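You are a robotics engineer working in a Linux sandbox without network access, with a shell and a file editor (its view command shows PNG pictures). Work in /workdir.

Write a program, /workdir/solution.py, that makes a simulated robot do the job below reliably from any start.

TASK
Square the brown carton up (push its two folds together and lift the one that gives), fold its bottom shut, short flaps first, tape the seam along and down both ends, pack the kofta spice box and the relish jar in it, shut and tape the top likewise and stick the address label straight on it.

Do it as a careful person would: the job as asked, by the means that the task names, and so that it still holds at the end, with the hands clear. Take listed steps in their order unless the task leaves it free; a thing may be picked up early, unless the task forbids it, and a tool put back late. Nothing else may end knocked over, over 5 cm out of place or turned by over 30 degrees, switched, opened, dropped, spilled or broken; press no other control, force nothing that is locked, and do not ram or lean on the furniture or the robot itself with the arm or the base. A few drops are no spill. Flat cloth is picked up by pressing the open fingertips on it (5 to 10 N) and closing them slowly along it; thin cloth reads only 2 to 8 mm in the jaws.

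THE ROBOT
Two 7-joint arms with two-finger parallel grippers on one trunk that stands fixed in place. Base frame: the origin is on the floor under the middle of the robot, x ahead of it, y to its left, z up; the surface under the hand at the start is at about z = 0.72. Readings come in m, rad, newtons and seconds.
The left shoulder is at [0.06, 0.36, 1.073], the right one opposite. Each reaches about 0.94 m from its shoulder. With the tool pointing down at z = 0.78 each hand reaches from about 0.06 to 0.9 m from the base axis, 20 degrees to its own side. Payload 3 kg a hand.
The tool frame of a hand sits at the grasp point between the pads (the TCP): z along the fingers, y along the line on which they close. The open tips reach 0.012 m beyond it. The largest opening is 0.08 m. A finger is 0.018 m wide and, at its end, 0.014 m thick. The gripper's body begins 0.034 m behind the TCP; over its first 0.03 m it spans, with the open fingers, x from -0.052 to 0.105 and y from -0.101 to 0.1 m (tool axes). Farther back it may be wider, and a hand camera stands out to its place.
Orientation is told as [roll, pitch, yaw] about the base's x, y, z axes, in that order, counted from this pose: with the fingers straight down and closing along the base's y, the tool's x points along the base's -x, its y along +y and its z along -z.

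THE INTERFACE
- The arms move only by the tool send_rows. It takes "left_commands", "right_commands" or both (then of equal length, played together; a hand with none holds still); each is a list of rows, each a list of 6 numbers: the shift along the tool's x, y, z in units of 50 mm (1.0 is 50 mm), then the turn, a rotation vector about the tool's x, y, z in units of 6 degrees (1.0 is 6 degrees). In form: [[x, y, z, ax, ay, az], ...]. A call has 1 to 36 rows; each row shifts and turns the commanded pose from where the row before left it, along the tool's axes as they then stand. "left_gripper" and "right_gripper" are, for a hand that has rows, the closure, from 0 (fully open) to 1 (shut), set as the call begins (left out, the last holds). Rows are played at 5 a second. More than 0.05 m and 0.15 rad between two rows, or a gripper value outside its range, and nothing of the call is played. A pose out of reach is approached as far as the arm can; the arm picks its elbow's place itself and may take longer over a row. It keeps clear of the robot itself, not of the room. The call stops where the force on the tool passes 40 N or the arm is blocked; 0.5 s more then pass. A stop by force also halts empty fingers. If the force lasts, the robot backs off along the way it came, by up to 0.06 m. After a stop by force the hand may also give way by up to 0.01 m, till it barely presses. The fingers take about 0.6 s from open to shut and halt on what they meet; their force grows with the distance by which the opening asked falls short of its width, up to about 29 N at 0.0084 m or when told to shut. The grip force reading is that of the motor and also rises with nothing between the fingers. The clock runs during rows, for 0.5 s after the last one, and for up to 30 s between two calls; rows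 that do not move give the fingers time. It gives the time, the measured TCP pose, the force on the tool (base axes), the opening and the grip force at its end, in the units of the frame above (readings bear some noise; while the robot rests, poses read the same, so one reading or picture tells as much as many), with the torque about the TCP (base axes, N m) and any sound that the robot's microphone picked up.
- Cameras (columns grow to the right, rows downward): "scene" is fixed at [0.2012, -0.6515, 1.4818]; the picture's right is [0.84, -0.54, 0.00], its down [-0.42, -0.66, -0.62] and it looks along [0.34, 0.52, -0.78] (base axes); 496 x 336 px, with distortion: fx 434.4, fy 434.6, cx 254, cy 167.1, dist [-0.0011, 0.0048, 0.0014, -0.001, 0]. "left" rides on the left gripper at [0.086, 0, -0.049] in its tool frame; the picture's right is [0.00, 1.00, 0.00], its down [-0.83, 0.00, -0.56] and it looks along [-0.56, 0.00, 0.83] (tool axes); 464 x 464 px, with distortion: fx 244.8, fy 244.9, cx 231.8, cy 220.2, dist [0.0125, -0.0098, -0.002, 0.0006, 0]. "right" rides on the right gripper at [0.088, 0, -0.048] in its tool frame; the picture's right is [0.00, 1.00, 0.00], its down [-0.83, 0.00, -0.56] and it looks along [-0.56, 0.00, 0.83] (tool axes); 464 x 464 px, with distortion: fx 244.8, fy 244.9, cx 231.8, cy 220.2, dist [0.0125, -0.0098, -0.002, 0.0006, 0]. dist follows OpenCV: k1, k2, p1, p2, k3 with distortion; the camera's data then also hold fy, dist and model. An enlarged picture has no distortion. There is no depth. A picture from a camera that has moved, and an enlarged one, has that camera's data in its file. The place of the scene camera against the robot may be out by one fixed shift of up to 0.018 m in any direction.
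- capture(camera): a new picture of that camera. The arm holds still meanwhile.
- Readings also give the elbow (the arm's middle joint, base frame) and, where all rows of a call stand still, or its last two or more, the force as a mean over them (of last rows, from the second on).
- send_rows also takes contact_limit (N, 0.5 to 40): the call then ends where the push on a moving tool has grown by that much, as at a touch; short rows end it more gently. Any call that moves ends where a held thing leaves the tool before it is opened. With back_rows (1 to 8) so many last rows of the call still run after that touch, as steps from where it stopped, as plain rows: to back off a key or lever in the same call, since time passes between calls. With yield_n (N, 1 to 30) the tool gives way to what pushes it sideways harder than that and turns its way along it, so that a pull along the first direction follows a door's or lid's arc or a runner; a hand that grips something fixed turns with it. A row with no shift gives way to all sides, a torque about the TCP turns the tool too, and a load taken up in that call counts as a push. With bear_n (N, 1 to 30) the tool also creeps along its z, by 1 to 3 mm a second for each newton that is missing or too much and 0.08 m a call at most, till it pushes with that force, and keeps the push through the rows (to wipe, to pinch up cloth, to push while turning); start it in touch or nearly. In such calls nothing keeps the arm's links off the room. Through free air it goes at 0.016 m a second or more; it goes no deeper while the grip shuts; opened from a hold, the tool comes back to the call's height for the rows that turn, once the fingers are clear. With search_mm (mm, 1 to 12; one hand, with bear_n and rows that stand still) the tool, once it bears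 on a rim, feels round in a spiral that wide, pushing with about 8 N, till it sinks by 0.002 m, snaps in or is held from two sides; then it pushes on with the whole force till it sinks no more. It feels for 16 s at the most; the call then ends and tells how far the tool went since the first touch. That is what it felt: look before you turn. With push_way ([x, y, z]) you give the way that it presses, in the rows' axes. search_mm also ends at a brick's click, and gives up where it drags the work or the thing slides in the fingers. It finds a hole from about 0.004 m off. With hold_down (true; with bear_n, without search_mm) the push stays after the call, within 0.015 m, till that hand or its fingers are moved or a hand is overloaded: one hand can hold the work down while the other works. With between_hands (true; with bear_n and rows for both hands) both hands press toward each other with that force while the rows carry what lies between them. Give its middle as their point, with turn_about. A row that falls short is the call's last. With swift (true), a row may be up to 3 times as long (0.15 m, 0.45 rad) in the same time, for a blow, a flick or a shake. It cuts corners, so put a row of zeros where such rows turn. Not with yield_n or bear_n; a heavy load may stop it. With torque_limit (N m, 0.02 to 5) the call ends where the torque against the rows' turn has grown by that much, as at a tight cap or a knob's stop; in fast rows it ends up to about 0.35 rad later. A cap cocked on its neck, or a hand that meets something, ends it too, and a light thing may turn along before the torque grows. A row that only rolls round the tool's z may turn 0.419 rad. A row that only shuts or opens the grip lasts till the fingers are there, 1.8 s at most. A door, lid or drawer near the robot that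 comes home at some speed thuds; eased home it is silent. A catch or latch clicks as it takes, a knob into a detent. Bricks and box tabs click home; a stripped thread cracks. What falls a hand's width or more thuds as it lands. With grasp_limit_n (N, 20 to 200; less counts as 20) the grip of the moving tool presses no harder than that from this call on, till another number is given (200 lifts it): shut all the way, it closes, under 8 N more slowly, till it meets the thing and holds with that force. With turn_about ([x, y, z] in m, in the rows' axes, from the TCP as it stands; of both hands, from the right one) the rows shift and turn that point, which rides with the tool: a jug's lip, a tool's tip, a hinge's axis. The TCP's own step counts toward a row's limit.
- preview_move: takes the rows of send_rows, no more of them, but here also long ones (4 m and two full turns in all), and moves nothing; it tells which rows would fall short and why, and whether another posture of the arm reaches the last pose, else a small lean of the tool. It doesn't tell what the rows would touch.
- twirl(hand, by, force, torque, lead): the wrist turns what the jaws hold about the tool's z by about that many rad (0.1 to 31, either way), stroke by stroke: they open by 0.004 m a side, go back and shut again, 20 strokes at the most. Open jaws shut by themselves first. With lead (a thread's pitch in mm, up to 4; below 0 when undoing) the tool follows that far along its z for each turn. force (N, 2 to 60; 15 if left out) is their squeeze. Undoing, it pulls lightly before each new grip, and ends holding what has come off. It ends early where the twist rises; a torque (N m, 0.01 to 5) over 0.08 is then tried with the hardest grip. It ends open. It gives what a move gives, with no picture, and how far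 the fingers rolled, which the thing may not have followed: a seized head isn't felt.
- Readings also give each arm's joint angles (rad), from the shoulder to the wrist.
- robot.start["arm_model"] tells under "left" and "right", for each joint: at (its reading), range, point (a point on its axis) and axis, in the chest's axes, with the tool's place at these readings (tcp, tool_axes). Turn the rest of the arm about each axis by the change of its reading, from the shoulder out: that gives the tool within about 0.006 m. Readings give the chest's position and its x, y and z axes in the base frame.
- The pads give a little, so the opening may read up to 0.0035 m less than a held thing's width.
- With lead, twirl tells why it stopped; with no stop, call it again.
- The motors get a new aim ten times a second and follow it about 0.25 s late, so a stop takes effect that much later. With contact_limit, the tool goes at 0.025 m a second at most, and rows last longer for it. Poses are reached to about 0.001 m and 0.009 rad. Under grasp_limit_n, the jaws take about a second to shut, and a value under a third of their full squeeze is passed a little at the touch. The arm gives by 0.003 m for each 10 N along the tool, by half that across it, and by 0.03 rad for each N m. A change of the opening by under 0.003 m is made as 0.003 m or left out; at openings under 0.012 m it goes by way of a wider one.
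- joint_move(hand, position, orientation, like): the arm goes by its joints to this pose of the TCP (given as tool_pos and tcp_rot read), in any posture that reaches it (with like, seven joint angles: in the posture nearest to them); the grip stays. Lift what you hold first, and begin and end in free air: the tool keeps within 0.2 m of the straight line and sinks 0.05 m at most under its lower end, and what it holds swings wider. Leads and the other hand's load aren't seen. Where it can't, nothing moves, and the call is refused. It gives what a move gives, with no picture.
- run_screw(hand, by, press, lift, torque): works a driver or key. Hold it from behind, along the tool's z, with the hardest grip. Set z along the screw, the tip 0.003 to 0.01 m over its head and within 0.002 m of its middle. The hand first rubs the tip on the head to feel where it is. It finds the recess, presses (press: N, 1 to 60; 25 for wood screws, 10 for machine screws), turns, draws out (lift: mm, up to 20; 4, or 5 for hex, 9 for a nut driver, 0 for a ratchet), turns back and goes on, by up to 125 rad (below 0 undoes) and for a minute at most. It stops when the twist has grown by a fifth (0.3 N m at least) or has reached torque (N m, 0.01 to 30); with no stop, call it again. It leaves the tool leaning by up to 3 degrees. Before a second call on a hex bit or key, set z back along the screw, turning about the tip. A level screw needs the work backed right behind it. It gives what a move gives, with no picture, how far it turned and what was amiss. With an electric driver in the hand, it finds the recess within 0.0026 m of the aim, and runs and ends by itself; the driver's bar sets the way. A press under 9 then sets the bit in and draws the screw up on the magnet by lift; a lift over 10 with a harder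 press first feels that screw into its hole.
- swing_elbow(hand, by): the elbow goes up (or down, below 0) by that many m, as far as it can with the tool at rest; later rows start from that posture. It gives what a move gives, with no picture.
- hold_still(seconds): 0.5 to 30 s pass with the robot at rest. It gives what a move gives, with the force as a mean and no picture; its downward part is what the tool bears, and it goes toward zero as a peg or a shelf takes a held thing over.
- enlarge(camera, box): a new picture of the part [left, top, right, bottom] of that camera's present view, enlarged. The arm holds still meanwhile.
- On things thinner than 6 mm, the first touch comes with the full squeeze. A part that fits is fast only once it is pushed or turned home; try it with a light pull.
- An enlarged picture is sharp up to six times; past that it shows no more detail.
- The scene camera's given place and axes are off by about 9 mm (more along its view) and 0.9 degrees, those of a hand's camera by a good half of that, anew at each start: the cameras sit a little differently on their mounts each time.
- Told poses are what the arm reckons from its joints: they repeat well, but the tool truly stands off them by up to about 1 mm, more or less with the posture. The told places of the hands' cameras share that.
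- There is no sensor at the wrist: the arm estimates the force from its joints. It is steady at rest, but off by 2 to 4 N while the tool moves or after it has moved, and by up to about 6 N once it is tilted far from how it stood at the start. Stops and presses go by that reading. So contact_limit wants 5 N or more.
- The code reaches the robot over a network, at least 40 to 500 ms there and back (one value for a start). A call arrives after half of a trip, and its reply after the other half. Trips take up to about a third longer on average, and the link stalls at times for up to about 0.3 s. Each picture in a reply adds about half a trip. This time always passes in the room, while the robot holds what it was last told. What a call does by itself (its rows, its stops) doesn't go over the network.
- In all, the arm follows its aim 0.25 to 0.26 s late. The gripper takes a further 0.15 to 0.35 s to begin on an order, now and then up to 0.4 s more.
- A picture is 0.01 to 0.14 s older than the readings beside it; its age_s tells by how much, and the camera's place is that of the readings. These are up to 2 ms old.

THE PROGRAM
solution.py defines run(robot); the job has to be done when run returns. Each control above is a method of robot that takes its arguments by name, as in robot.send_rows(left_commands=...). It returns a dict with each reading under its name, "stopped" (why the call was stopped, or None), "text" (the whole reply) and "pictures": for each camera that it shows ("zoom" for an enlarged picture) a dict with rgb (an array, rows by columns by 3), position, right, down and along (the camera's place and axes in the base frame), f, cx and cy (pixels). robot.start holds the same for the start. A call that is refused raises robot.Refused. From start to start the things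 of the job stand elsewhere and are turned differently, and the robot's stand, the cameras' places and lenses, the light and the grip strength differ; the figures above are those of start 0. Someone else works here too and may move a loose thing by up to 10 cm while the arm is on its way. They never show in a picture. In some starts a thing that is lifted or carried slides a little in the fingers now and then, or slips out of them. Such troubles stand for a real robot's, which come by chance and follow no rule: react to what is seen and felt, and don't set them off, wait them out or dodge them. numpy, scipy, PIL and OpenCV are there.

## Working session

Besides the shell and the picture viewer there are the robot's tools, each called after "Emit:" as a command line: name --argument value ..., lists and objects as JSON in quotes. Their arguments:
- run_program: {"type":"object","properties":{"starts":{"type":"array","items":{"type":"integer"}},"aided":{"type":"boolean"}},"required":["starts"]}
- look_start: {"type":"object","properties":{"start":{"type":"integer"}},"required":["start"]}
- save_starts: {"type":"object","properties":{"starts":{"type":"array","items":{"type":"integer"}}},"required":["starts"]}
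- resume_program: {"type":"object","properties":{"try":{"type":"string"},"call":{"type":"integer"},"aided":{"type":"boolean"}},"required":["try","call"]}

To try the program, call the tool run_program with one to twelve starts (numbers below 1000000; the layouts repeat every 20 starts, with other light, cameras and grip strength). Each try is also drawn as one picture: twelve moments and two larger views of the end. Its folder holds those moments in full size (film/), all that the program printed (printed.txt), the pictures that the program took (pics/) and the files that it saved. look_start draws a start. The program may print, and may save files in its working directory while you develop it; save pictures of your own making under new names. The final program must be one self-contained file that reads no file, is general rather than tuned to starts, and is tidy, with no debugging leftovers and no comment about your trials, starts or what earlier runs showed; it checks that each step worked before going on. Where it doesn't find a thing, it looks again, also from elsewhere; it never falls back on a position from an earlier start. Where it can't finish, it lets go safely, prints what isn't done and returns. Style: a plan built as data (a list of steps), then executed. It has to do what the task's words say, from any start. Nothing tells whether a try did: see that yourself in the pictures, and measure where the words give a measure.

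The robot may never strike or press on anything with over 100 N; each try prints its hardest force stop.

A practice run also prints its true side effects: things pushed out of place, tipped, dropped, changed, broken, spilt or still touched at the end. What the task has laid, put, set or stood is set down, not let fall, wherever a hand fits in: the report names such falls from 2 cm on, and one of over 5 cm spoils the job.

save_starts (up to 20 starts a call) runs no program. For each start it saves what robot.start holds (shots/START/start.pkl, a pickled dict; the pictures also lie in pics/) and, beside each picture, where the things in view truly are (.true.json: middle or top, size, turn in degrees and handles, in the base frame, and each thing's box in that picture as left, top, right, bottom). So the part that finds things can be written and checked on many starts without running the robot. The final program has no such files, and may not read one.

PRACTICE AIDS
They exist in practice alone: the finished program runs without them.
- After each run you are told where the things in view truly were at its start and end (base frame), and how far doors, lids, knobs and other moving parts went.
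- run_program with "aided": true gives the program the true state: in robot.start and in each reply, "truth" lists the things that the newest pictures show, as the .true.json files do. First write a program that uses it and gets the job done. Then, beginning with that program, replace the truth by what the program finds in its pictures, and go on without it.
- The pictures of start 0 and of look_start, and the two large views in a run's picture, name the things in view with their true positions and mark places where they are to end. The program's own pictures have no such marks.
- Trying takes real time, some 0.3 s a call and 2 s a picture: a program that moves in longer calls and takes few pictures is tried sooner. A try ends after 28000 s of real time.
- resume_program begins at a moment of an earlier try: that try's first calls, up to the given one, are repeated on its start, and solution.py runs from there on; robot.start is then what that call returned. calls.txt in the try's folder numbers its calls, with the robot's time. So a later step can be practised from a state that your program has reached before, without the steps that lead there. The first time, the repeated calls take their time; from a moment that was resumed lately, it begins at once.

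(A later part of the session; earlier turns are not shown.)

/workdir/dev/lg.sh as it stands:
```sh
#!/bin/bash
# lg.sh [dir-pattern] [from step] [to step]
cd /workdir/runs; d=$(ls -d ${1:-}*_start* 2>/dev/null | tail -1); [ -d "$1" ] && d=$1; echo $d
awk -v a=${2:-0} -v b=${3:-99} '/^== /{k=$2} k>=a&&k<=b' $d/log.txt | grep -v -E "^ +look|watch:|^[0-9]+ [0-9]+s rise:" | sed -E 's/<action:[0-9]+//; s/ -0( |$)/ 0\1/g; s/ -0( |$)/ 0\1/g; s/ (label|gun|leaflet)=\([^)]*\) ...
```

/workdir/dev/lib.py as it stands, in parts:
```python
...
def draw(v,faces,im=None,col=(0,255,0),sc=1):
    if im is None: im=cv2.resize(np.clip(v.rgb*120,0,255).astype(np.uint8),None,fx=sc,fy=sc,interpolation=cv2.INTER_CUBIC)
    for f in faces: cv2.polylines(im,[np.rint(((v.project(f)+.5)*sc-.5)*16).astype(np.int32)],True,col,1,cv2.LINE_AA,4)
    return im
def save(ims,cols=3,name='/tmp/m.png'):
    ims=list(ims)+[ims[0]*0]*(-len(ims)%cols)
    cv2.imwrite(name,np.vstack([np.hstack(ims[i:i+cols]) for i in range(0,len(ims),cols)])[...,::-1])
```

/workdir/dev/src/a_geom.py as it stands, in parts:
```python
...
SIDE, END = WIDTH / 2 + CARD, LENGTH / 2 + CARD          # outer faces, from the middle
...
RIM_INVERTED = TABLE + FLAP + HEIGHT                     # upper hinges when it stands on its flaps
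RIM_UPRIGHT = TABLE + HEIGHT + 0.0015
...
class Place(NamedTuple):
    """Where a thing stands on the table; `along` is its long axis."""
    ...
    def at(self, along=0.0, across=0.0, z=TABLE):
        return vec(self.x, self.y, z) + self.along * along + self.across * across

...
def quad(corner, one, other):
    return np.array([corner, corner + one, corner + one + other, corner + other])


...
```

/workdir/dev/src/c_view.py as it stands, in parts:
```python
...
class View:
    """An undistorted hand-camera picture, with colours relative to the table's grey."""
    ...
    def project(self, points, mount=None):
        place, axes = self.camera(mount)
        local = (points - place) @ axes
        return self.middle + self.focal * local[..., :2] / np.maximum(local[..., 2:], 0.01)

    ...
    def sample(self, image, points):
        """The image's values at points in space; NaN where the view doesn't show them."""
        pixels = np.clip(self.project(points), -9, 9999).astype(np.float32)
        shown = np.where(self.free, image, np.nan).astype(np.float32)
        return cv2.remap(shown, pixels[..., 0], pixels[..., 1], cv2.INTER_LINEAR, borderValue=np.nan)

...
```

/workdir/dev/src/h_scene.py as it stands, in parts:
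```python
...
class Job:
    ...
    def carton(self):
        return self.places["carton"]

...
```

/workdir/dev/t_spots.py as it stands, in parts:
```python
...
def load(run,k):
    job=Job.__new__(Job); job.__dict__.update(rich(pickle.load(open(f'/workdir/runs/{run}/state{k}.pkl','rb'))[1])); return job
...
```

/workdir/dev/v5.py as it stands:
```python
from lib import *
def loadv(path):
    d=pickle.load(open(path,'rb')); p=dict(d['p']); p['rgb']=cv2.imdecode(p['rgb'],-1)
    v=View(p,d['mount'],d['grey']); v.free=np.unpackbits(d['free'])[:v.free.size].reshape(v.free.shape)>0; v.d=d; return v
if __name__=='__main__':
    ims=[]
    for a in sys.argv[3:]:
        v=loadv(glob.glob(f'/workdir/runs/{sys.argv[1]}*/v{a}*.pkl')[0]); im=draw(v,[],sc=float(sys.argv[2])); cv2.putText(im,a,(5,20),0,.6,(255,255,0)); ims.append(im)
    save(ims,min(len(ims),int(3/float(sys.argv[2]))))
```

Emit:
run_program --starts '[16,15,11,5,0,2]' --aided true

```text
start 16: the program ran to its end; ended at 968 s after 423 calls; force stops 0; side effects: none; picture: runs/086_start16/film.png
truly, at the start (base frame, m): brown carton middle [0.588, -0.107, 0.722], turned -78.0 degrees; kofta spice box middle [0.59, 0.289, 0.74], turned -69.0 degrees; brown carton inside top [0.544, -0.116, 0.798], turned -78.0 degrees; relish jar middle [0.594, 0.116, 0.752], turned -63.0 degrees; address label middle [0.805, 0.134, 0.795], turned -84.0 degrees; brown carton back wall middle [0.618, -0.254, 0.731], turned to 178.0 degrees (shut 90.0, open 0.0); brown carton back top flap middle [0.705, -0.236, 0.731], turned to 0.0 degrees (shut 90.0, open 0.0); brown carton back bottom flap middle [0.531, -0.272, 0.731], turned to 0.0 degrees (shut 90.0, open 0.0); brown carton left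 wall middle [0.581, -0.073, 0.728], turned to 2.0 degrees (shut 90.0, open 0.0); brown carton front top flap middle [0.675, -0.09, 0.722], turned to 0.0 degrees (shut 90.0, open 0.0); brown carton left top flap middle [0.664, -0.056, 0.728], turned to 0.0 degrees (shut 90.0, open 0.0); brown carton front bottom flap middle [0.501, -0.125, 0.722], turned to 0.0 degrees (shut 90.0, open 0.0); brown carton left bottom flap middle [0.497, -0.09, 0.728], turned to 0.0 degrees (shut 90.0, open 0.0); label feeder middle [0.831, 0.137, 0.757], turned -84.0 degrees; red tape gun middle [0.703, -0.489, 0.749], turned 34.0 degrees
truly, at the end (base frame, m): brown carton middle [0.562, -0.071, 0.773], turned 13.0 degrees; address label middle [0.56, -0.116, 0.825], turned -76.0 degrees; brown carton back top flap middle [0.591, -0.183, 0.823], turned to 90.0 degrees (shut 90.0, open 0.0); brown carton front top flap middle [0.571, -0.108, 0.823], turned to 90.2 degrees (shut 90.0, open 0.0); brown carton left top flap middle [0.509, -0.162, 0.819], turned to 89.8 degrees (shut 90.0, open 0.0); brown carton back wall middle [0.6, -0.22, 0.772], turned to 91.2 degrees (shut 90.0, open 0.0); brown carton left wall middle [0.472, -0.172, 0.772], turned to 88.8 degrees (shut 90.0, open 0.0); brown carton right top flap middle [0.653, -0.129, 0.819], turned to 89.9 degrees (shut 90.0, open 0.0); brown carton right wall middle [0.69, -0.12, 0.772], turned to 88.8 degrees (shut 90.0, open 0.0); red tape gun middle [0.699, -0.487, 0.749], turned 36.0 degrees
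truly, parts that move: brown carton back wall turns from 90 (shut) to 0 (open) degrees: 178 at the start, 45 to 178 on the way, 91.2 at the end; brown carton back top flap turns from 90 (shut) to 0 (open) degrees: 0 at the start, -98.4 to 90.3 on the way, 90 at the end; brown carton back bottom flap turns from 90 (shut) to 0 (open) degrees: 0 at the start, -14 to 90.4 on the way, 90 at the end; brown carton left wall turns from 90 (shut) to 0 (open) degrees: 2 at the start, 2 to 135 on the way, 88.8 at the end; brown carton front top flap turns from 90 (shut) to 0 (open) degrees: 0 at the start, -98.4 to 90.3 on the way, 90.2 at the end; brown carton left top flap turns from 90 (shut) to 0 (open) degrees: 0 at the start, 0 to 119.9 on the way, 89.8 at the end; brown carton front bottom flap turns from 90 (shut) to 0 (open) degrees: 0 at the start, -2.4 to 90.3 on the way, 89.9 at the end; brown carton left bottom flap turns from 90 (shut) to 0 (open) degrees: 0 at the start, 0 to 112 on the way, 89.7 at the end
Trouble on trying to turn it upright: left hand out of reach, approached as far as the arm can: row 1 (row 1: 
The carton is packed, taped and labelled.

start 15: the program ran to its end; ended at 906 s after 452 calls; force stops 0; side effects: none; picture: runs/086_start15/film.png
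truly, at the start (base frame, m): brown carton middle [0.576, -0.168, 0.722], turned -93.0 degrees; kofta spice box middle [0.606, 0.058, 0.74], turned -25.0 degrees; brown carton inside top [0.531, -0.166, 0.798], turned -93.0 degrees; relish jar middle [0.47, -0.024, 0.752], turned -12.0 degrees; address label middle [0.758, 0.026, 0.795], turned -94.0 degrees; brown carton back wall middle [0.568, -0.318, 0.731], turned to 178.0 degrees (shut 90.0, open 0.0); brown carton back bottom flap middle [0.479, -0.313, 0.731], turned to 0.0 degrees (shut 90.0, open 0.0); brown carton back top flap middle [0.656, -0.323, 0.731], turned to 0.0 degrees (shut 90.0, open 0.0); brown carton front bottom flap middle [0.487, -0.163, 0.722], turned to 0.0 degrees (shut 90.0, open 0.0); brown carton left wall middle [0.578, -0.133, 0.728], turned to 2.0 degrees (shut 90.0, open 0.0); brown carton front top flap middle [0.664, -0.173, 0.722], turned to 0.0 degrees (shut 90.0, open 0.0); brown carton left bottom flap middle [0.493, -0.129, 0.728], turned to 0.0 degrees (shut 90.0, open 0.0); brown carton left top flap middle [0.662, -0.138, 0.728], turned to 0.0 degrees (shut 90.0, open 0.0); label feeder middle [0.784, 0.024, 0.757], turned -94.0 degrees; red tape gun middle [0.656, -0.683, 0.749], turned 28.0 degrees; leaflet middle [0.961, -0.272, 0.853], turned -87.0 degrees
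truly, at the end (base frame, m): brown carton middle [0.535, -0.074, 0.773], turned 15.0 degrees; address label middle [0.536, -0.118, 0.825], turned -75.0 degrees; brown carton back top flap middle [0.568, -0.185, 0.823], turned to 90.1 degrees (shut 90.0, open 0.0); brown carton front top flap middle [0.544, -0.111, 0.823], turned to 90.2 degrees (shut 90.0, open 0.0); brown carton left top flap middle [0.485, -0.166, 0.819], turned to 89.8 degrees (shut 90.0, open 0.0); brown carton back wall middle [0.578, -0.222, 0.772], turned to 91.7 degrees (shut 90.0, open 0.0); brown carton right top flap middle [0.628, -0.13, 0.819], turned to 89.8 degrees (shut 90.0, open 0.0); brown carton left wall middle [0.448, -0.177, 0.772], turned to 88.3 degrees (shut 90.0, open 0.0); brown carton right wall middle [0.664, -0.119, 0.772], turned to 88.3 degrees (shut 90.0, open 0.0)
truly, parts that move: brown carton back wall turns from 90 (shut) to 0 (open) degrees: 178 at the start, 45 to 178 on the way, 91.7 at the end; brown carton back bottom flap turns from 90 (shut) to 0 (open) degrees: 0 at the start, -16.5 to 90.4 on the way, 90 at the end; brown carton back top flap turns from 90 (shut) to 0 (open) degrees: 0 at the start, -99.3 to 90.5 on the way, 90.1 at the end; brown carton front bottom flap turns from 90 (shut) to 0 (open) degrees: 0 at the start, -3.4 to 90.3 on the way, 89.9 at the end; brown carton left wall turns from 90 (shut) to 0 (open) degrees: 2 at the start, 2 to 135 on the way, 88.3 at the end; brown carton front top flap turns from 90 (shut) to 0 (open) degrees: 0 at the start, -98.9 to 90.3 on the way, 90.2 at the end; brown carton left bottom flap turns from 90 (shut) to 0 (open) degrees: 0 at the start, 0 to 113.9 on the way, 89.7 at the end; brown carton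 left top flap turns from 90 (shut) to 0 (open) degrees: 0 at the start, -0.7 to 119.9 on the way, 89.8 at the end
Trouble on trying to tape the bottom: stopped in row 11 (right hand): the held thing left the tool; the comman
Trouble on trying to tape the top: the gun has slid in the fingers
The carton is packed, taped and labelled.

start 11: the program ran to its end; ended at 866 s after 420 calls; force stops 0; side effects: none; picture: runs/086_start11/film.png
truly, at the start (base frame, m): brown carton middle [0.405, -0.066, 0.722], turned -103.0 degrees; kofta spice box middle [0.323, 0.306, 0.74], turned 113.0 degrees; brown carton inside top [0.361, -0.056, 0.798], turned -103.0 degrees; relish jar middle [0.445, 0.141, 0.752], turned 89.0 degrees; address label middle [0.568, 0.108, 0.795], turned -96.0 degrees; brown carton back top flap middle [0.456, -0.233, 0.731], turned to 0.0 degrees (shut 90.0, open 0.0); brown carton front top flap middle [0.491, -0.087, 0.722], turned to 0.0 degrees (shut 90.0, open 0.0); brown carton left top flap middle [0.495, -0.052, 0.728], turned to 0.0 degrees (shut 90.0, open 0.0); leaflet middle [0.761, -0.238, 0.853], turned -94.0 degrees; brown carton right top flap middle [0.444, -0.266, 0.724], turned to -0.0 degrees (shut 90.0, open 0.0); brown carton back wall middle [0.37, -0.212, 0.731], turned to 178.0 degrees (shut 90.0, open 0.0); brown carton left wall middle [0.413, -0.032, 0.728], turned to 2.0 degrees (shut 90.0, open 0.0); brown carton right wall middle [0.362, -0.246, 0.724], turned to 2.0 degrees (shut 90.0, open 0.0); brown carton back bottom flap middle [0.283, -0.191, 0.731], turned to 0.0 degrees (shut 90.0, open 0.0); brown carton front bottom flap middle [0.318, -0.046, 0.722], turned to 0.0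 degrees (shut 90.0, open 0.0); brown carton left bottom flap middle [0.33, -0.012, 0.728], turned to 0.0 degrees (shut 90.0, open 0.0)
truly, at the end (base frame, m): brown carton middle [0.464, -0.072, 0.773], turned 28.0 degrees; address label middle [0.473, -0.114, 0.825], turned -62.0 degrees; brown carton front top flap middle [0.482, -0.106, 0.823], turned to 90.2 degrees (shut 90.0, open 0.0); brown carton left top flap middle [0.436, -0.173, 0.819], turned to 89.8 degrees (shut 90.0, open 0.0); brown carton back top flap middle [0.521, -0.173, 0.823], turned to 90.0 degrees (shut 90.0, open 0.0); brown carton left wall middle [0.403, -0.192, 0.772], turned to 88.6 degrees (shut 90.0, open 0.0); brown carton back wall middle [0.539, -0.207, 0.772], turned to 91.4 degrees (shut 90.0, open 0.0); brown carton right top flap middle [0.567, -0.106, 0.819], turned to 89.8 degrees (shut 90.0, open 0.0); red tape gun middle [0.45, -0.477, 0.749], turned 24.0 degrees; brown carton right wall middle [0.6, -0.087, 0.772], turned to 88.6 degrees (shut 90.0, open 0.0); label feeder middle [0.594, 0.106, 0.757], turned -96.0 degrees; leaflet middle [0.761, -0.238, 0.853], turned -94.0 degrees
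truly, parts that move: brown carton back top flap turns from 90 (shut) to 0 (open) degrees: 0 at the start, -99.5 to 90.6 on the way, 90 at the end; brown carton front top flap turns from 90 (shut) to 0 (open) degrees: 0 at the start, -99 to 90.3 on the way, 90.2 at the end; brown carton left top flap turns from 90 (shut) to 0 (open) degrees: 0 at the start, 0 to 121.4 on the way, 89.8 at the end; brown carton right top flap turns from 90 (shut) to 0 (open) degrees: -0 at the start, -0 to 120.5 on the way, 89.8 at the end; brown carton back wall turns from 90 (shut) to 0 (open) degrees: 178 at the start, 45 to 178 on the way, 91.4 at the end; brown carton left wall turns from 90 (shut) to 0 (open) degrees: 2 at the start, 2 to 135.1 on the way, 88.6 at the end; brown carton right wall turns from 90 (shut) to 0 (open) degrees: 2 at the start, 2 to 135.1 on the way, 88.6 at the end; brown carton back bottom flap turns from 90 (shut) to 0 (open) degrees: 0 at the start, -15.3 to 90.5 on the way, 90 at the end
The carton is packed, taped and labelled.

start 5: the program ran to its end; ended at 605 s after 256 calls; force stops 0; side effects: none; picture: runs/086_start5/film.png
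truly, at the start (base frame, m): brown carton middle [0.518, -0.052, 0.722], turned -110.0 degrees; kofta spice box middle [0.519, 0.266, 0.74], turned -146.0 degrees; brown carton inside top [0.476, -0.037, 0.798], turned -110.0 degrees; relish jar middle [0.537, 0.155, 0.752], turned 51.0 degrees; address label middle [0.677, 0.128, 0.795], turned -95.0 degrees; leaflet middle [0.893, -0.073, 0.853], turned -89.0 degrees; brown carton front top flap middle [0.602, -0.083, 0.722], turned to 0.0 degrees (shut 90.0, open 0.0); brown carton left top flap middle [0.61, -0.048, 0.728], turned to 0.0 degrees (shut 90.0, open 0.0); brown carton back top flap middle [0.55, -0.224, 0.731], turned to 0.0 degrees (shut 90.0, open 0.0); label feeder middle [0.702, 0.126, 0.757], turned -95.0 degrees; brown carton right top flap middle [0.535, -0.255, 0.724], turned to -0.0 degrees (shut 90.0, open 0.0); brown carton left wall middle [0.53, -0.019, 0.728], turned to 2.0 degrees (shut 90.0, open 0.0); brown carton back wall middle [0.467, -0.193, 0.731], turned to 178.0 degrees (shut 90.0, open 0.0); brown carton right wall middle [0.455, -0.226, 0.724], turned to 2.0 degrees (shut 90.0, open 0.0); brown carton left bottom flap middle [0.45, 0.01, 0.728], turned to 0.0 degrees (shut 90.0, open 0.0); brown carton front bottom flap middle [0.435, -0.022, 0.722], turned to 0.0 degrees (shut 90.0, open 0.0)
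truly, at the end (base frame, m): brown carton middle [0.52, -0.067, 0.846], turned -150.0 degrees; kofta spice box middle [0.49, 0.3, 0.74], turned 0.0 degrees; brown carton inside top [0.559, -0.133, 0.891], turned -150.0 degrees; relish jar middle [0.551, 0.15, 0.752], turned 51.0 degrees; address label middle [0.677, 0.128, 0.795], turned -95.0 degrees; brown carton right bottom flap middle [0.493, -0.173, 0.893], turned to 89.9 degrees (shut 90.0, open 0.0); brown carton right wall middle [0.46, -0.191, 0.846], turned to 87.5 degrees (shut 90.0, open 0.0); brown carton back bottom flap middle [0.573, -0.17, 0.897], turned to 90.2 degrees (shut 90.0, open 0.0); brown carton front bottom flap middle [0.539, -0.1, 0.897], turned to 90.2 degrees (shut 90.0, open 0.0); brown carton back wall middle [0.592, -0.203, 0.846], turned to 92.5 degrees (shut 90.0, open 0.0); brown carton left bottom flap middle [0.619, -0.096, 0.893], turned to 89.9 degrees (shut 90.0, open 0.0); brown carton right top flap middle [0.459, -0.191, 0.762], turned to -0.0 degrees (shut 90.0, open 0.0); brown carton back top flap middle [0.591, -0.201, 0.758], turned to 2.0 degrees (shut 90.0, open 0.0); brown carton left wall middle [0.652, -0.078, 0.846], turned to 87.5 degrees (shut 90.0, open 0.0); brown carton front top flap middle [0.52, -0.067, 0.758], turned to -0.0 degrees (shut 90.0, open 0.0); red tape gun middle [0.59, -0.467, 0.749], turned 6.0 degrees
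truly, parts that move: brown carton front top flap turns from 90 (shut) to 0 (open) degrees: 0 at the start, -1.3 to 1.7 on the way, -0 at the end; brown carton left top flap turns from 90 (shut) to 0 (open) degrees: 0 at the start, 0 to 0 on the way, 0 at the end; brown carton back top flap turns from 90 (shut) to 0 (open) degrees: 0 at the start, 0 to 4 on the way, 2 at the end; brown carton right top flap turns from 90 (shut) to 0 (open) degrees: -0 at the start, -0 to -0 on the way, -0 at the end; brown carton left wall turns from 90 (shut) to 0 (open) degrees: 2 at the start, 2 to 135 on the way, 87.5 at the end; brown carton back wall turns from 90 (shut) to 0 (open) degrees: 178 at the start, 45 to 178 on the way, 92.5 at the end; brown carton right wall turns from 90 (shut) to 0 (open) degrees: 2 at the start, 2 to 135 on the way, 87.5 at the end; brown carton left bottom flap turns from 90 (shut) to 0 (open) degrees: 0 at the start, 0 to 112.9 on the way, 89.9 at the end
Trouble on trying to tape the bottom: the tape doesn't lie as it should
Trouble on trying to tape the bottom: stopped in row 9 (right hand): the held thing left the tool; the command
Trouble on trying to tape the bottom: the gun has slid in the fingers
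Trouble on trying to tape the bottom: the gun has slid in the fingers
Stopped, as it doesn't work. Not done: tape the bottom; turn it upright; spread the top open; pack the spice b

start 0: the program ran to its end; ended at 744 s after 333 calls; force stops 0; side effects: kit label is still touched; picture: runs/086_start0/film.png
truly, at the start (base frame, m): brown carton middle [0.537, -0.161, 0.722], turned -117.0 degrees; kofta spice box middle [0.514, 0.195, 0.74], turned -170.0 degrees; brown carton inside top [0.497, -0.141, 0.798], turned -117.0 degrees; relish jar middle [0.473, 0.052, 0.752], turned 155.0 degrees; address label middle [0.633, 0.122, 0.795], turned -118.0 degrees; brown carton back wall middle [0.469, -0.295, 0.731], turned to 178.0 degrees (shut 90.0, open 0.0); brown carton back bottom flap middle [0.389, -0.254, 0.731], turned to 0.0 degrees (shut 90.0, open 0.0); brown carton front bottom flap middle [0.458, -0.121, 0.722], turned to 0.0 degrees (shut 90.0, open 0.0); brown carton left wall middle [0.553, -0.13, 0.728], turned to 2.0 degrees (shut 90.0, open 0.0); brown carton left bottom flap middle [0.477, -0.091, 0.728], turned to 0.0 degrees (shut 90.0, open 0.0); brown carton right wall middle [0.452, -0.326, 0.724], turned to 2.0 degrees (shut 90.0, open 0.0); brown carton right bottom flap middle [0.377, -0.287, 0.724], turned to -0.0 degrees (shut 90.0, open 0.0); brown carton back top flap middle [0.548, -0.335, 0.731], turned to 0.0 degrees (shut 90.0, open 0.0); brown carton front top flap middle [0.616, -0.202, 0.722], turned to 0.0 degrees (shut 90.0, open 0.0); brown carton left top flap middle [0.628, -0.169, 0.728], turned to 0.0 degrees (shut 90.0, open 0.0); brown carton right top flap middle [0.528, -0.365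, 0.724], turned to -0.0 degrees (shut 90.0, open 0.0)
truly, at the end (base frame, m): brown carton middle [0.49, -0.117, 0.772], turned 19.0 degrees; address label middle [0.402, 0.25, 1.023], turned -45.0 degrees; red tape gun middle [0.566, -0.646, 0.749], turned 37.0 degrees; brown carton back top flap middle [0.532, -0.224, 0.823], turned to 90.3 degrees (shut 90.0, open 0.0); brown carton left top flap middle [0.448, -0.212, 0.819], turned to 90.0 degrees (shut 90.0, open 0.0); brown carton back wall middle [0.545, -0.26, 0.772], turned to 91.7 degrees (shut 90.0, open 0.0); brown carton left wall middle [0.412, -0.226, 0.772], turned to 88.3 degrees (shut 90.0, open 0.0); label feeder middle [0.656, 0.11, 0.757], turned -118.0 degrees
truly, parts that move: brown carton back wall turns from 90 (shut) to 0 (open) degrees: 178 at the start, 45 to 178 on the way, 91.7 at the end; brown carton back bottom flap turns from 90 (shut) to 0 (open) degrees: 0 at the start, -14.5 to 90.3 on the way, 90 at the end; brown carton front bottom flap turns from 90 (shut) to 0 (open) degrees: 0 at the start, -2.4 to 90.2 on the way, 90 at the end; brown carton left wall turns from 90 (shut) to 0 (open) degrees: 2 at the start, 2 to 135 on the way, 88.3 at the end; brown carton left bottom flap turns from 90 (shut) to 0 (open) degrees: 0 at the start, 0 to 112.2 on the way, 89.7 at the end; brown carton right wall turns from 90 (shut) to 0 (open) degrees: 2 at the start, 2 to 135 on the way, 88.3 at the end; brown carton right bottom flap turns from 90 (shut) to 0 (open) degrees: -0 at the start, -0 to 115.1 on the way, 89.7 at the end; brown carton back top flap turns from 90 (shut) to 0 (open) degrees: 0 at the start, -98.5 to 90.5 on the way, 90.3 at the end
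Trouble on trying to lay the label on the lid: it found no way there; nothing moved
Stopped, as it found no way there; nothing moved. Not done: lay the label on the lid; press the label on

start 2: the program ran to its end; ended at 1154 s after 460 calls; force stops 0; side effects: none; picture: runs/086_start2/film.png
truly, at the start (base frame, m): brown carton middle [0.513, -0.157, 0.722], turned -107.0 degrees; kofta spice box middle [0.416, 0.185, 0.74], turned -137.0 degrees; brown carton inside top [0.47, -0.145, 0.798], turned -107.0 degrees; relish jar middle [0.461, 0.05, 0.752], turned -33.0 degrees; address label middle [0.609, 0.102, 0.795], turned -112.0 degrees; label feeder middle [0.634, 0.093, 0.757], turned -112.0 degrees; brown carton back top flap middle [0.555, -0.326, 0.731], turned to 0.0 degrees (shut 90.0, open 0.0); leaflet middle [0.842, -0.198, 0.853], turned -91.0 degrees; brown carton front top flap middle [0.598, -0.183, 0.722], turned to 0.0 degrees (shut 90.0, open 0.0); brown carton left top flap middle [0.604, -0.148, 0.728], turned to 0.0 degrees (shut 90.0, open 0.0); brown carton right top flap middle [0.542, -0.359, 0.724], turned to -0.0 degrees (shut 90.0, open 0.0); brown carton back wall middle [0.47, -0.301, 0.731], turned to 178.0 degrees (shut 90.0, open 0.0); brown carton left wall middle [0.523, -0.124, 0.728], turned to 2.0 degrees (shut 90.0, open 0.0); brown carton left bottom flap middle [0.442, -0.1, 0.728], turned to 0.0 degrees (shut 90.0, open 0.0); brown carton right wall middle [0.46, -0.335, 0.724], turned to 2.0 degrees (shut 90.0, open 0.0); brown carton back bottom flap middle [0.385, -0.276, 0.731], turned to 0.0 degrees (shut 90.0, open 0.0)
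truly, at the end (base frame, m): brown carton middle [0.433, -0.096, 0.772], turned 32.0 degrees; address label middle [0.609, 0.102, 0.795], turned -112.0 degrees; brown carton left top flap middle [0.367, -0.229, 0.853], turned to -27.8 degrees (shut 90.0, open 0.0); brown carton front top flap middle [0.453, -0.128, 0.823], turned to 90.3 degrees (shut 90.0, open 0.0); brown carton back top flap middle [0.5, -0.19, 0.823], turned to 90.3 degrees (shut 90.0, open 0.0); brown carton left wall middle [0.382, -0.219, 0.772], turned to 87.4 degrees (shut 90.0, open 0.0); brown carton right top flap middle [0.54, -0.121, 0.819], turned to 90.0 degrees (shut 90.0, open 0.0); brown carton back wall middle [0.52, -0.222, 0.772], turned to 92.6 degrees (shut 90.0, open 0.0); brown carton left bottom flap middle [0.413, -0.197, 0.725], turned to 89.7 degrees (shut 90.0, open 0.0); brown carton right wall middle [0.571, -0.099, 0.772], turned to 87.4 degrees (shut 90.0, open 0.0); red tape gun middle [0.535, -0.499, 0.749], turned 17.0 degrees; label feeder middle [0.634, 0.093, 0.757], turned -112.0 degrees
truly, parts that move: brown carton back top flap turns from 90 (shut) to 0 (open) degrees: 0 at the start, -99.1 to 90.4 on the way, 90.3 at the end; brown carton front top flap turns from 90 (shut) to 0 (open) degrees: 0 at the start, -98.8 to 90.4 on the way, 90.3 at the end; brown carton left top flap turns from 90 (shut) to 0 (open) degrees: 0 at the start, -55.2 to 0 on the way, -27.8 at the end; brown carton right top flap turns from 90 (shut) to 0 (open) degrees: -0 at the start, -0 to 117.6 on the way, 90 at the end; brown carton back wall turns from 90 (shut) to 0 (open) degrees: 178 at the start, 45 to 178 on the way, 92.6 at the end; brown carton left wall turns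 from 90 (shut) to 0 (open) degrees: 2 at the start, 2 to 135 on the way, 87.4 at the end; brown carton left bottom flap turns from 90 (shut) to 0 (open) degrees: 0 at the start, 0 to 111.9 on the way, 89.7 at the end; brown carton right wall turns from 90 (shut) to 0 (open) degrees: 2 at the start, 2 to 135 on the way, 87.4 at the end
Trouble on trying to tape the top: the tape doesn't lie as it should
Trouble on trying to tape the top: the tape doesn't lie as it should
Trouble on trying to tape the top: the tape doesn't lie as it should
Trouble on trying to tape the top: the tape doesn't lie as it should
Stopped, as it doesn't work. Not done: tape the top; make room for labelling; peel the label off; lay the labe
```

```bash
cd /workdir/dev && python sm.py 086; grep -h drift ../runs/086_*/log.txt | head -30 | tr '\n' ';'; W=200 ./lg.sh 086_start5 8 8 | grep -v "fit " | cut -c1-190 | sed -E 's/<(tape_seam|let_go|take_stock|put_back):[0-9]+//' | grep -v -E "take:|release|let_go|park|seek" | head -70
```

```text
086_start0 last 20 | c 490 -117 772 y19 t90 w88 t 90 90 90 90
086_start2 last 17 | c 433 -96 772 y32 t90 w87 t -28 90 90 90
     17 rouble("the tape doesn't lie as it should") 46
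     17 rouble("the tape doesn't lie as it should") 46
     17 rouble("the tape doesn't lie as it should") 46
     17 rouble("the tape doesn't lie as it should") 46
086_start5 last 8 | c 520 -67 846 y-150 t90 w88 t 0 0 0 2
     8 rouble("the tape doesn't lie as it should") 46
     8/191 tape_seam:1568 STOP the held thing left the tool; the commanded p
     8 rouble('stopped in row 9 (right hand): the held thing left the tool; the commanded pose is now the
     8 rouble('the gun has slid in the fingers') 46
     8 rouble('the gun has slid in the fingers') 46
086_start11 last 21 | c 464 -72 773 y28 t90 w89 t 90 90 90 90
     9/189 turn_over:1489 *gun 452 -476 749 y22 t0
     limits 3Rj4@square_up:1410 forces 3R37@square_up:1415
086_start15 last 21 | c 535 -74 773 y15 t90 w88 t 90 90 90 90
     8/142 tape_seam:1568 STOP the held thing left the tool; the commanded p
     8 rouble('stopped in row 11 (right hand): the held thing left the tool; the commanded pose is now th
     17 rouble('the gun has slid in the fingers') 46
086_start16 last 21 | c 562 -71 773 y13 t90 w89 t 90 90 90 90
     9/192 turn_over:1486 reach
     9 rouble('left hand out of reach, approached as far as the arm can: row 1 (row 1: the arm is stretch
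   drift left 1.1 1.4 0.8 0.60;   drift right 0.8 -0.9 -2.0 0.40;   drift right -1.9 0.1 -1.1 0.32;   drift right 2.0 0.2 1.2 0.28;   drift right 2.0 -0.6 -0.5 0.35;   drift left -2.0 -1.2 -2.2 0.68;   drift right 4.9 3.2 -2.1 1.13;   drift left 1.8 1.5 1.2 0.28;   drift left -1.5 0.3 -2.9 1.07;   drift right -0.4 0.2 -2.6 0.42;   drift left -3.4 -1.1 -3.5 0.18;   drift right 1.4 -0.5 -0.1 0.71;   drift right 1.6 -1.4 -0.2 0.46;   drift right 0.4 1.7 -0.5 0.15;   drift left 1.1 -0.6 -2.3 0.24;   drift left -1.1 -0.1 2.2 0.29;   drift left 1.4 -0.7 1.0 0.58;   drift left -1.3 -0.7 -1.1 0.32;   drift left -1.6 -0.2 -0.9 0.35;   drift right -1.4 0.7 -0.9 0.42;   drift right 1.3 0.7 -1.5 0.54;   drift right 1.8 0.5 -0.5 0.38;   drift right -3.5 -1.4 0.0 0.45;   drift right 2.0 0.7 -1.5 0.75;   drift left -1.6 -2.1 -0.1 0.41;   drift left 1.2 0.6 2.1 0.42;   drift left 0.1 -0.8 1.9 0.47;   drift right -1.4 -1.3 1.1 0.29;   drift right 1.4 1.5 -1.2 0.40;   drift right 0.7 -0.6 -1.6 0.31;086_start5
== 8 tape the bottom (call 132)
134 315s tape_seam:1561 |L 448 -128 1073 F 0 -1 1 w80.0 e21 tw1.0 |R 450 -520 1081 F 2 1 0 w80.0 e5 | = 
   handle 202 410 grip 21.0 gun in hand -32.2 17.0 -3.1 tilt 0
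143 333s tape_seam:1568 |R 630 -272 951 F 0 0 -6 w22.0 e9 | = 
144 336s hold_seam:1537 |L 479 -179 958 F -1 -1 1 w80.0 e31 tw0.8 | = 
145 338s hold_seam:1538 |L 479 -180 911 F 0 1 15 w78.3 e32 j7:0.29 tw0.8 | c 519 -66 846 y-150 t90 w88 t 0 0 1 2 
146 340s tape_seam:1571 |R 630 -271 1112 F -2 0 -7 w22.0 e10 | = 
   handle 215 411 grip 21.1 gun in hand -32.3 17.4 -2.2 tilt 91
149 344s tape_seam:1571 |R 687 -52 1111 F -1 2 -6 w22.0 e15 | = 
   handle 214 410 grip 21.3 gun in hand -32.0 17.4 -2.7 tilt 91
152 346s tape_seam:1574 |R 687 -52 1111 F -1 2 -6 w22.0 e15 | = 
153 348s roll:1559 |R 684 -54 1012 F 0 2 -7 w22.0 e13 | = 
154 354s roll:1559 |R 636 -82 1067 F 2 2 -7 w22.8 e11 | c 518 -66 847 y-150 t90 w88 t 0 0 1 2 heard: rip, rip
155 357s roll:1559 |R 656 -70 1092 F 0 1 -8 w22.0 e11 | c 518 -65 846 y-150 t90 w88 t 0 0 1 2 
156 360s roll:1559 |R 638 -80 1088 F 2 1 6 w22.0 e11 | = heard: rip
157 361s tape_seam:1580 |L 478 -179 983 F 0 2 0 w80.0 e30 tw0.9 | c 518 -65 846 y-150 t90 w88 t 0 0 2 1 
158 365s tape_seam:1581 |L 422 91 1067 F 1 -1 1 w80.0 e38 tw2.1 | = 
159 371s roll:1559 |R 538 -139 1061 F 0 0 -1 w22.4 e7 | c 518 -65 846 y-150 t90 w88 t 0 0 2 2 
160 377s roll:1559 |R 387 -229 1046 F 0 1 -2 w22.6 e2 | = heard: rip, rip, rip, rip
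161 381s hold_seam:1537 |L 599 -108 957 F 0 1 1 w80.0 e57 tw1.2 | = 
162 384s hold_seam:1538 |L 599 -109 911 F -2 0 18 w80.0 e59 tw1.2 | c 519 -66 846 y-150 t90 w88 t 0 0 1 2 
163 388s roll:1559 |R 342 -255 1024 F 1 2 -6 w22.0 e1 | = heard: rip
164 390s roll:1559 |R 352 -249 1025 F -2 -1 -7 w22.6 e1 | = 
165 393s roll:1559 |R 350 -250 973 F 0 0 -6 w22.8 e2 | = 
166 396s roll:1559 |R 385 -229 1002 F -9 -3 -1 w23.2 e2 | = heard: snap
167 397s roll:1559 |R 352 -250 992 F 0 0 -7 w22.8 e2 | = 
168 399s tape_seam:1593 |L 599 -107 1022 F 0 0 1 w80.0 e56 tw1.3 | c 519 -65 846 y-150 t90 w88 t 0 0 1 1 
169 404s lay_gun_back:1548 |R 556 -488 786 F 2 1 -5 w22.0 e-2 | = 
170 407s set_down:1303<lay_gun_back:1549 |R 556 -488 746 F 1 0 -4 w22.0 e-2 | =  STOP stopped in row 1 (right hand): the force on the tool changed by as much as was asked; the 
   drift right 3.6 2.6 -0.7 0.65
   tape_shows False
!! TROUBLE Trouble("the tape doesn't lie as it should") 46
   drift right 0.4 -0.1 0.2 0.87
   cpu 6s  carton=(0.555,-0.134,31)[0,-1,1] jar=(0.550,0.149,0)[-1,-1] box=(0.490,0.299,-0)[0,-1,-0] sh 87 fl 49 46 43 8 | c 519 -65 846 y-150 t90 w88 t 0 0 1 1
== 8 tape the bottom (call 181)
182 437s tape_seam:1561 |L 448 -128 1071 F 1 0 0 w80.0 e5 |R 451 -521 1082 F 2 1 -1 w80.0 e6 | = 
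   drift right -1.6 -1.2 0.8 0.66
   drift right -1.0 -1.0 0.3 0.71
   handle 195 411 grip 21.3 gun in hand -34.5 17.0 -2.9 tilt 0
191 451s tape_seam:1568 |R 576 -431 859 F 3 1 -1 w0.0 e-4 | =  STOP stopped in row 9 (right hand): the held thing left the tool; the commanded pose is now the inhand -36 -59 102 t0
!! TROUBLE Trouble('stopped in row 9 (right hand): the held thing left the tool; the commanded pose is now the measured one') 759
   cpu 3s  carton=(0.555,-0.133,31)[0,-0,1] jar=(0.550,0.149,0)[-1,-1] box=(0.490,0.299,-0)[0,-1,-0] sh 87 fl 51 46 43 28 | c 519 -65 846 y-150 t90 w88 t 0 0 1 1
== 8 tape the bottom (call 200)
201 474s tape_seam:1561 |L 447 -128 1073 F -1 0 0 w80.0 e6 |R 450 -520 1080 F 2 1 0 w79.6 e9 | = 
   handle 203 412 grip 21.2 gun in hand -32.8 17.3 -2.8 tilt 0
210 492s tape_seam:1568 |R 631 -272 951 F -1 0 -7 w22.0 e8 | =  inhand -32 18 6 t104
211 495s hold_seam:1537 |L 477 -179 958 F 0 0 1 w80.0 e11 | = 
212 498s hold_seam:1538 |L 478 -180 911 F -1 2 15 w79.6 e12 | c 520 -67 846 y-150 t90 w88 t 0 0 0 2 
213 500s tape_seam:1571 |R 631 -272 1113 F 0 1 -7 w22.0 e8 | c 520 -67 846 y-150 t90 w88 t 0 0 0 3 
   handle 402 403 grip 20.3 gun in hand -32.3 17.7 5.8 tilt 104
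!! TROUBLE Trouble('the gun has slid in the fingers') 46
216 508s lay_gun_back:1548 |R 558 -487 876 F 2 1 -4 w22.0 e-1 | = 
217 509s set_down:1301<lay_gun_back:1549 |R 558 -487 782 F 2 0 -3 w22.0 e-2 | = 
218 512s set_down:1303<lay_gun_back:1549 |R 558 -487 747 F 1 1 -2 w22.0 e-2 | c 520 -67 846 y-150 t90 w88 t 0 0 0 2  STOP stopped in row 1 (right hand): the force on the tool changed by as m
   drift left 0.2 -0.6 6.7 0.27
   drift right 1.5 1.0 -0.5 0.61
   cpu 7s  carton=(0.556,-0.134,31)[-0,-0,1] jar=(0.550,0.149,0)[-1,-1] box=(0.490,0.299,-0)[0,-1,-0] sh 87 fl 47 46 44 8 | c 520 -66 846 y-150 t90 w88 t 0 0 0 2
== 8 tape the bottom (call 228)
229 541s tape_seam:1561 |L 447 -129 1073 F -1 -2 1 w80.0 e7 |R 450 -522 1081 F 2 1 -3 w80.0 e6 | = 
   drift right -1.6 -0.7 0.7 0.59
   handle 202 414 grip 21.2 gun in hand -34.6 16.9 -3.4 tilt 0
238 559s tape_seam:1568 |R 632 -272 949 F 1 0 -7 w22.0 e7 | =  inhand -35 17 4 t101
239 562s hold_seam:1537 |L 478 -180 959 F 1 2 0 w80.0 e14 | = 
240 565s hold_seam:1538 |L 479 -182 911 F -2 1 13 w79.8 e15 | c 520 -67 846 y-150 t90 w88 t 0 0 0 3 
241 566s tape_seam:1571 |R 632 -272 1112 F 1 0 -6 w22.0 e8 | = 
   handle 397 406 grip 20.7 gun in hand -34.7 17.1 3.7 tilt 101
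!! TROUBLE Trouble('the gun has slid in the fingers') 46
244 574s lay_gun_back:1548 |R 557 -487 876 F 1 2 -6 w22.0 e-0 | c 520 -67 846 y-150 t90 w88 t 0 0 0 2 
245 576s set_down:1301<lay_gun_back:1549 |R 556 -487 781 F 2 -1 -3 w22.0 e-1 | = 
```

```bash
cd /workdir/runs && for d in 08[3-6]_start*; do echo -n "$d: "; grep -h -E "handle|left the tool|gun has slid" $d/log.txt | grep -v "TROUBLE Trouble('stopped" | sed -E 's/ +handle ([0-9]+) ([0-9]+) grip ([0-9.]+) gun in hand (\S+) (\S+) (\S+) tilt ([0-9]+)/[g\3 \4,\6 t\7]/; s/.*s (\w+):.*(R|L) ([0-9-]+ [0-9-]+ [0-9]+) F.*row ([0-9]+).*left the tool.*/DROP \1 row\4 @\3/; s/.*has slid.*/SLID/' | tr '\n' ' ' | cut -c1-420; echo; done; cd ../dev; ls ../runs/086_start5/v17*.pkl; python v5.py 086_start5 1 175l 176r 177l 178r 2>&1 | tail -1
```

```text
083_start14: 
084_start14: 
085_start11: [g33.0 -34.6,-5.6 t0] [g32.4 -36.4,-5.4 t90] [g33.0 -33.6,-2.9 t0] [g32.9 -34.8,-3.4 t90] 

085_start15: [g39.7 -34.9,-5.3 t0] [g40.1 -35.7,-5.7 t89] 

085_start16: [g27.9 -32.9,-3.7 t0] [g28.2 -73.0,-25.5 t73] SLID 

085_start7: DROP relocate row5 @399 -19 869 [g37.4 -33.4,-5.7 t0] [g37.6 -33.3,-3.1 t0] [g38.0 -34.7,-3.3 t90] [g37.8 -32.3,-3.4 t0] [g38.5 -32.6,-3.8 t90] 

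086_start0: [g29.0 -32.1,-2.2 t0] [g29.1 -32.0,-2.1 t90] [g29.0 -31.9,-1.9 t90] [g29.5 -33.4,-2.9 t0] [g29.5 -33.2,-3.1 t90] [g28.7 -33.1,-2.6 t90] 

086_start11: [g33.4 -33.8,-1.9 t0] [g33.0 -34.7,-2.6 t90] [g32.8 -34.8,-3.1 t90] [g32.5 -32.8,-2.9 t0] [g33.0 -32.9,-3.0 t90] [g32.7 -33.6,-2.8 t90] 

086_start15: [g39.9 -34.4,-3.3 t0] DROP tape_seam row11 @623 -566 884 [g39.7 -34.2,-2.6 t0] [g40.0 -35.0,-3.5 t90] [g39.7 -35.3,-2.5 t90] [g40.3 -33.7,-1.7 t0] [g40.2 -33.5,-1.9 t89] SLID [g40.4 -33.5,-2.7 t0] [g39.9 -33.0,-2.7 t90] [g39.7 -33.5,-2.8 t90] 

086_start16: [g27.5 -31.8,-3.2 t0] [g28.1 -31.9,-2.5 t90] [g27.9 -31.9,-2.3 t90] [g27.5 -35.0,-3.2 t0] [g28.2 -34.0,-3.4 t90] [g27.6 -33.5,-3.8 t90] 

086_start2: [g43.1 -34.9,-2.8 t0] [g42.9 -35.5,-2.9 t90] [g43.1 -35.4,-2.2 t90] [g43.3 -35.4,-3.1 t0] [g43.1 -34.6,-2.6 t90] [g43.1 -35.1,-2.7 t90] [g43.6 -33.8,-3.9 t0] [g43.4 -34.2,-2.8 t90] [g43.3 -33.8,-3.1 t90] [g43.0 -36.5,-2.7 t0] [g43.0 -36.9,-2.8 t90] [g42.9 -36.2,-2.5 t90] [g42.7 -36.1,-3.4 t0] [g43.0 -35.9,-3.1 t89] [g43.2 -35.6,-3.5 t89] 

086_start5: [g21.0 -32.2,-3.1 t0] [g21.1 -32.3,-2.2 t91] [g21.3 -32.0,-2.7 t91] [g21.3 -34.5,-2.9 t0] DROP tape_seam row9 @576 -431 859 [g21.2 -32.8,-2.8 t0] [g20.3 -32.3,5.8 t104] SLID [g21.2 -34.6,-3.4 t0] [g20.7 -34.7,3.7 t101] SLID 

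../runs/086_start5/v174l.pkl
../runs/086_start5/v175r.pkl
../runs/086_start5/v179l.pkl
IndexError: list index out of range
```

```bash
cd /workdir/dev; grep -E "handle" ../runs/086_start15/log.txt; grep -B3 -A8 "left the tool; the commanded pose is now the inhand\|STOP stopped in row 11" ../runs/086_start15/log.txt | cut -c1-200 | head -14; grep -A3 "STOP stopped in row 9 (right hand): the held" ../runs/086_start5/log.txt | cut -c1-250;  ls ../runs/086_start15/v3[3-6]*.pkl | tr '\n' ' ';  python v5.py 086_start5 1 174l 175r 214r
```

```text
   handle 151 391 grip 39.9 gun in hand -34.4 17.6 -3.3 tilt 0
   handle 149 385 grip 39.7 gun in hand -34.2 17.2 -2.6 tilt 0
   handle 148 380 grip 40.0 gun in hand -35.0 17.1 -3.5 tilt 90
   handle 148 380 grip 39.7 gun in hand -35.3 16.8 -2.5 tilt 90
   handle 145 388 grip 40.3 gun in hand -33.7 17.5 -1.7 tilt 0
   handle 144 378 grip 40.2 gun in hand -33.5 16.8 -1.9 tilt 89
   handle 148 380 grip 40.4 gun in hand -33.5 17.8 -2.7 tilt 0
   handle 147 380 grip 39.9 gun in hand -33.0 17.5 -2.7 tilt 90
   handle 147 377 grip 39.7 gun in hand -33.5 16.7 -2.8 tilt 90
139 272s take:1285<tape_seam:1562 |R 634 -713 746 F 0 1 1 w22.0 e-11 | =  inhand -34 18 -3 t0
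   look v140r tape_seam:1565<action:1997
   handle 151 391 grip 39.9 gun in hand -34.4 17.6 -3.3 tilt 0
142 275s tape_seam:1568<action:1997 |R 623 -566 884 F 2 0 -1 w0.0 e-15 | =  STOP stopped in row 11 (right hand): the held thing left the tool; the commanded pose is now th inhand -72 -15 114 t0
!! TROUBLE Trouble('stopped in row 11 (right hand): the held thing left the tool; the commanded pose is now the measured one') 759
143 277s release:1293<put_back:1817 |R 623 -566 885 F 1 -1 -2 w56.0 e-15 | = 
144 278s rise:784<let_go:1841 |R 623 -566 1030 F 1 2 -1 w56.0 e-13 | = 
145 281s park:1095<take_stock:1853 |L 400 250 1079 F -0 1 1 w80.0 e-13 |R 449 -520 1080 F 2 1 -0 w56.0 e12 | = 
146 282s take_posture:797<park:1098 |R 450 -520 1080 F -0 0 2 w56.0 e0 | = 
147 285s watch:1142<measure_standing:1158 |L 446 -27 1126 F -2 1 1 w80.0 e-2 tw0.7 |R 524 -311 1126 F 2 -0 -1 w80.0 e-4 | = 
   look v148l watch:1144<measure_standing:1158
   drift right 1.8 0.5 -0.5 0.38
--
392 820s lay_label:1726<action:1997 |L 509 -127 932 F 2 1 2 w0.3 e18 | =  *label 552 -115 895 y-75 t43
191 451s tape_seam:1568<action:1997 |R 576 -431 859 F 3 1 -1 w0.0 e-4 | =  STOP stopped in row 9 (right hand): the held thing left the tool; the commanded pose is now the inhand -36 -59 102 t0
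!! TROUBLE Trouble('stopped in row 9 (right hand): the held thing left the tool; the commanded pose is now the measured one') 759
192 454s release:1293<put_back:1817 |R 576 -431 859 F 3 1 -0 w55.7 e-4 | = 
193 455s rise:784<let_go:1841 |R 575 -432 1030 F 2 0 -3 w55.7 e-2 | = 
../runs/086_start15/v332l.pkl ../runs/086_start15/v333r.pkl ../runs/086_start15/v335r.pkl ../runs/086_start15/v339r.pkl ../runs/086_start15/v341r.pkl ../runs/086_start15/v344r.pkl ../runs/086_start15/v350r.pkl ../runs/086_start15/v353r.pkl 
```

View /tmp/m.png

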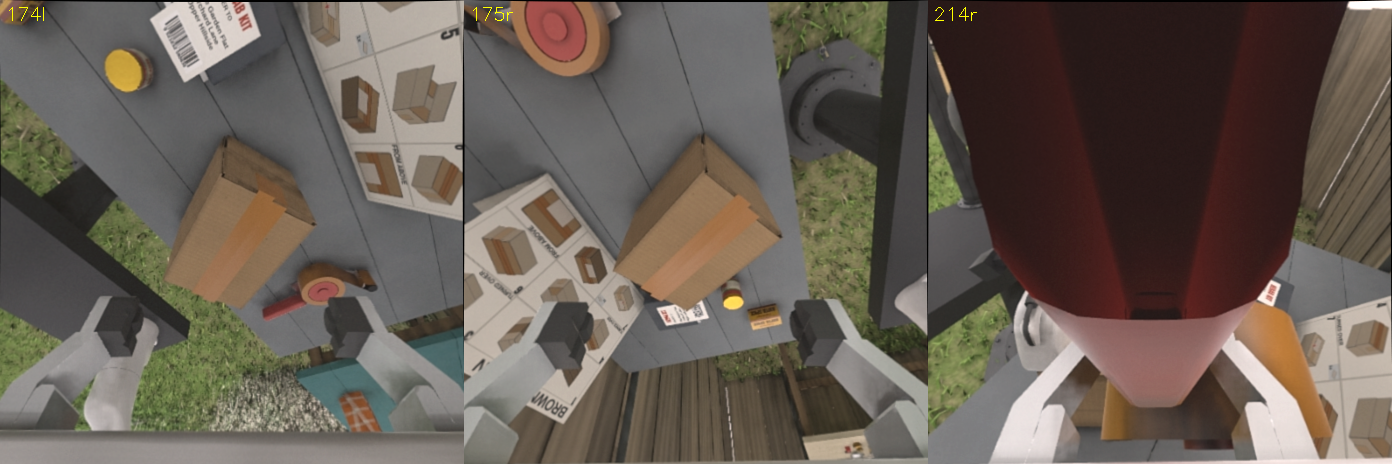

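```bash
cd /workdir/dev; cat v7.py; cat > t_tape.py <<'EOF'
from t_spots import *
def view(run,i):
    d=pickle.load(open(f'/workdir/runs/{run}/v{i}.pkl','rb')); p=dict(d['p']); p['rgb']=cv2.imdecode(p['rgb'],1)
    v=View(p,d['mount'],d['grey']); v.free=np.unpackbits(d['free'])[:464*464].reshape(464,464)>0; v.d=d; return v
if __name__=='__main__':
    run=sys.argv[1]; views=[view(run,i) for i in sys.argv[2:4]]; carton=Place(*map(float,sys.argv[4:7])); rim=RIM_INVERTED if sys.argv[7]=='b' else RIM_UPRIGHT
    def excess(view, line):
        tape, card = (np.nanmean(view.sample(view.redness, np.array([line + carton.across * a for a in offsets])), 0) for offsets in ((-0.01, 0.01), (-0.05, 0.05)))
        return np.nan_to_num(tape - card)
    seam = np.linspace(carton.at(-0.1, 0, rim), carton.at(0.1, 0, rim), 40)
    ends = [np.linspace(carton.at(end * END, 0, rim - 0.008), carton.at(end * END, 0, rim - 0.07), 20) for end in (1, -1)]
    for s in [np.max([excess(view, seam) for view in views], 0), *map(excess, views, ends)]: print(np.round(s,2))
    ims=[]
    for v,e in zip(views,(1,-1)):
        im=draw(v,[quad(carton.at(e*END,-.024,rim),carton.across*.048,-Z*.05)],sc=4); c=(v.project(carton.at(e*END,0,rim))*4).astype(int); ims.append(im[c[1]-230:c[1]+230,c[0]-230:c[0]+230])
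    save(ims,2)
EOF
python t_tape.py 086_start5 174l 175r 0.555 -0.134 31 b
```

```text
"""v7.py RUN ids: crops round the carton"""
from v5 import *
ims=[]
for a in sys.argv[2:]:
    run,a=(a.split(':') if ':' in a else (sys.argv[1],a))
    v=loadv(glob.glob(f'/workdir/runs/{run}/v{a}*.pkl')[0]); im=draw(v,[]); im=cv2.resize(im[30:330,82:382],None,fx=1.5,fy=1.5,interpolation=cv2.INTER_CUBIC); cv2.putText(im,a,(5,20),0,.6,(255,255,0)); ims.append(im)
save(ims,min(len(ims),3))
[0.14 0.13 0.13 0.13 0.13 0.13 0.13 0.13 0.13 0.13 0.12 0.12 0.12 0.11 0.11 0.1  0.1  0.1  0.1  0.1  0.1  0.11 0.11 0.11 0.11 0.12 0.12 0.13 0.13 0.14 0.14 0.14 0.14 0.15 0.16 0.15 0.16 0.16 0.16
 0.16]
[0.13 0.14 0.14 0.14 0.14 0.13 0.13 0.13 0.13 0.13 0.13 0.13 0.12 0.11 0.1  0.09 0.07 0.06 0.04 0.03]
[ 0.07  0.06  0.05  0.03  0.02  0.01  0.    0.    0.    0.    0.01  0.01  0.    0.   -0.   -0.   -0.    0.    0.    0.  ]
```

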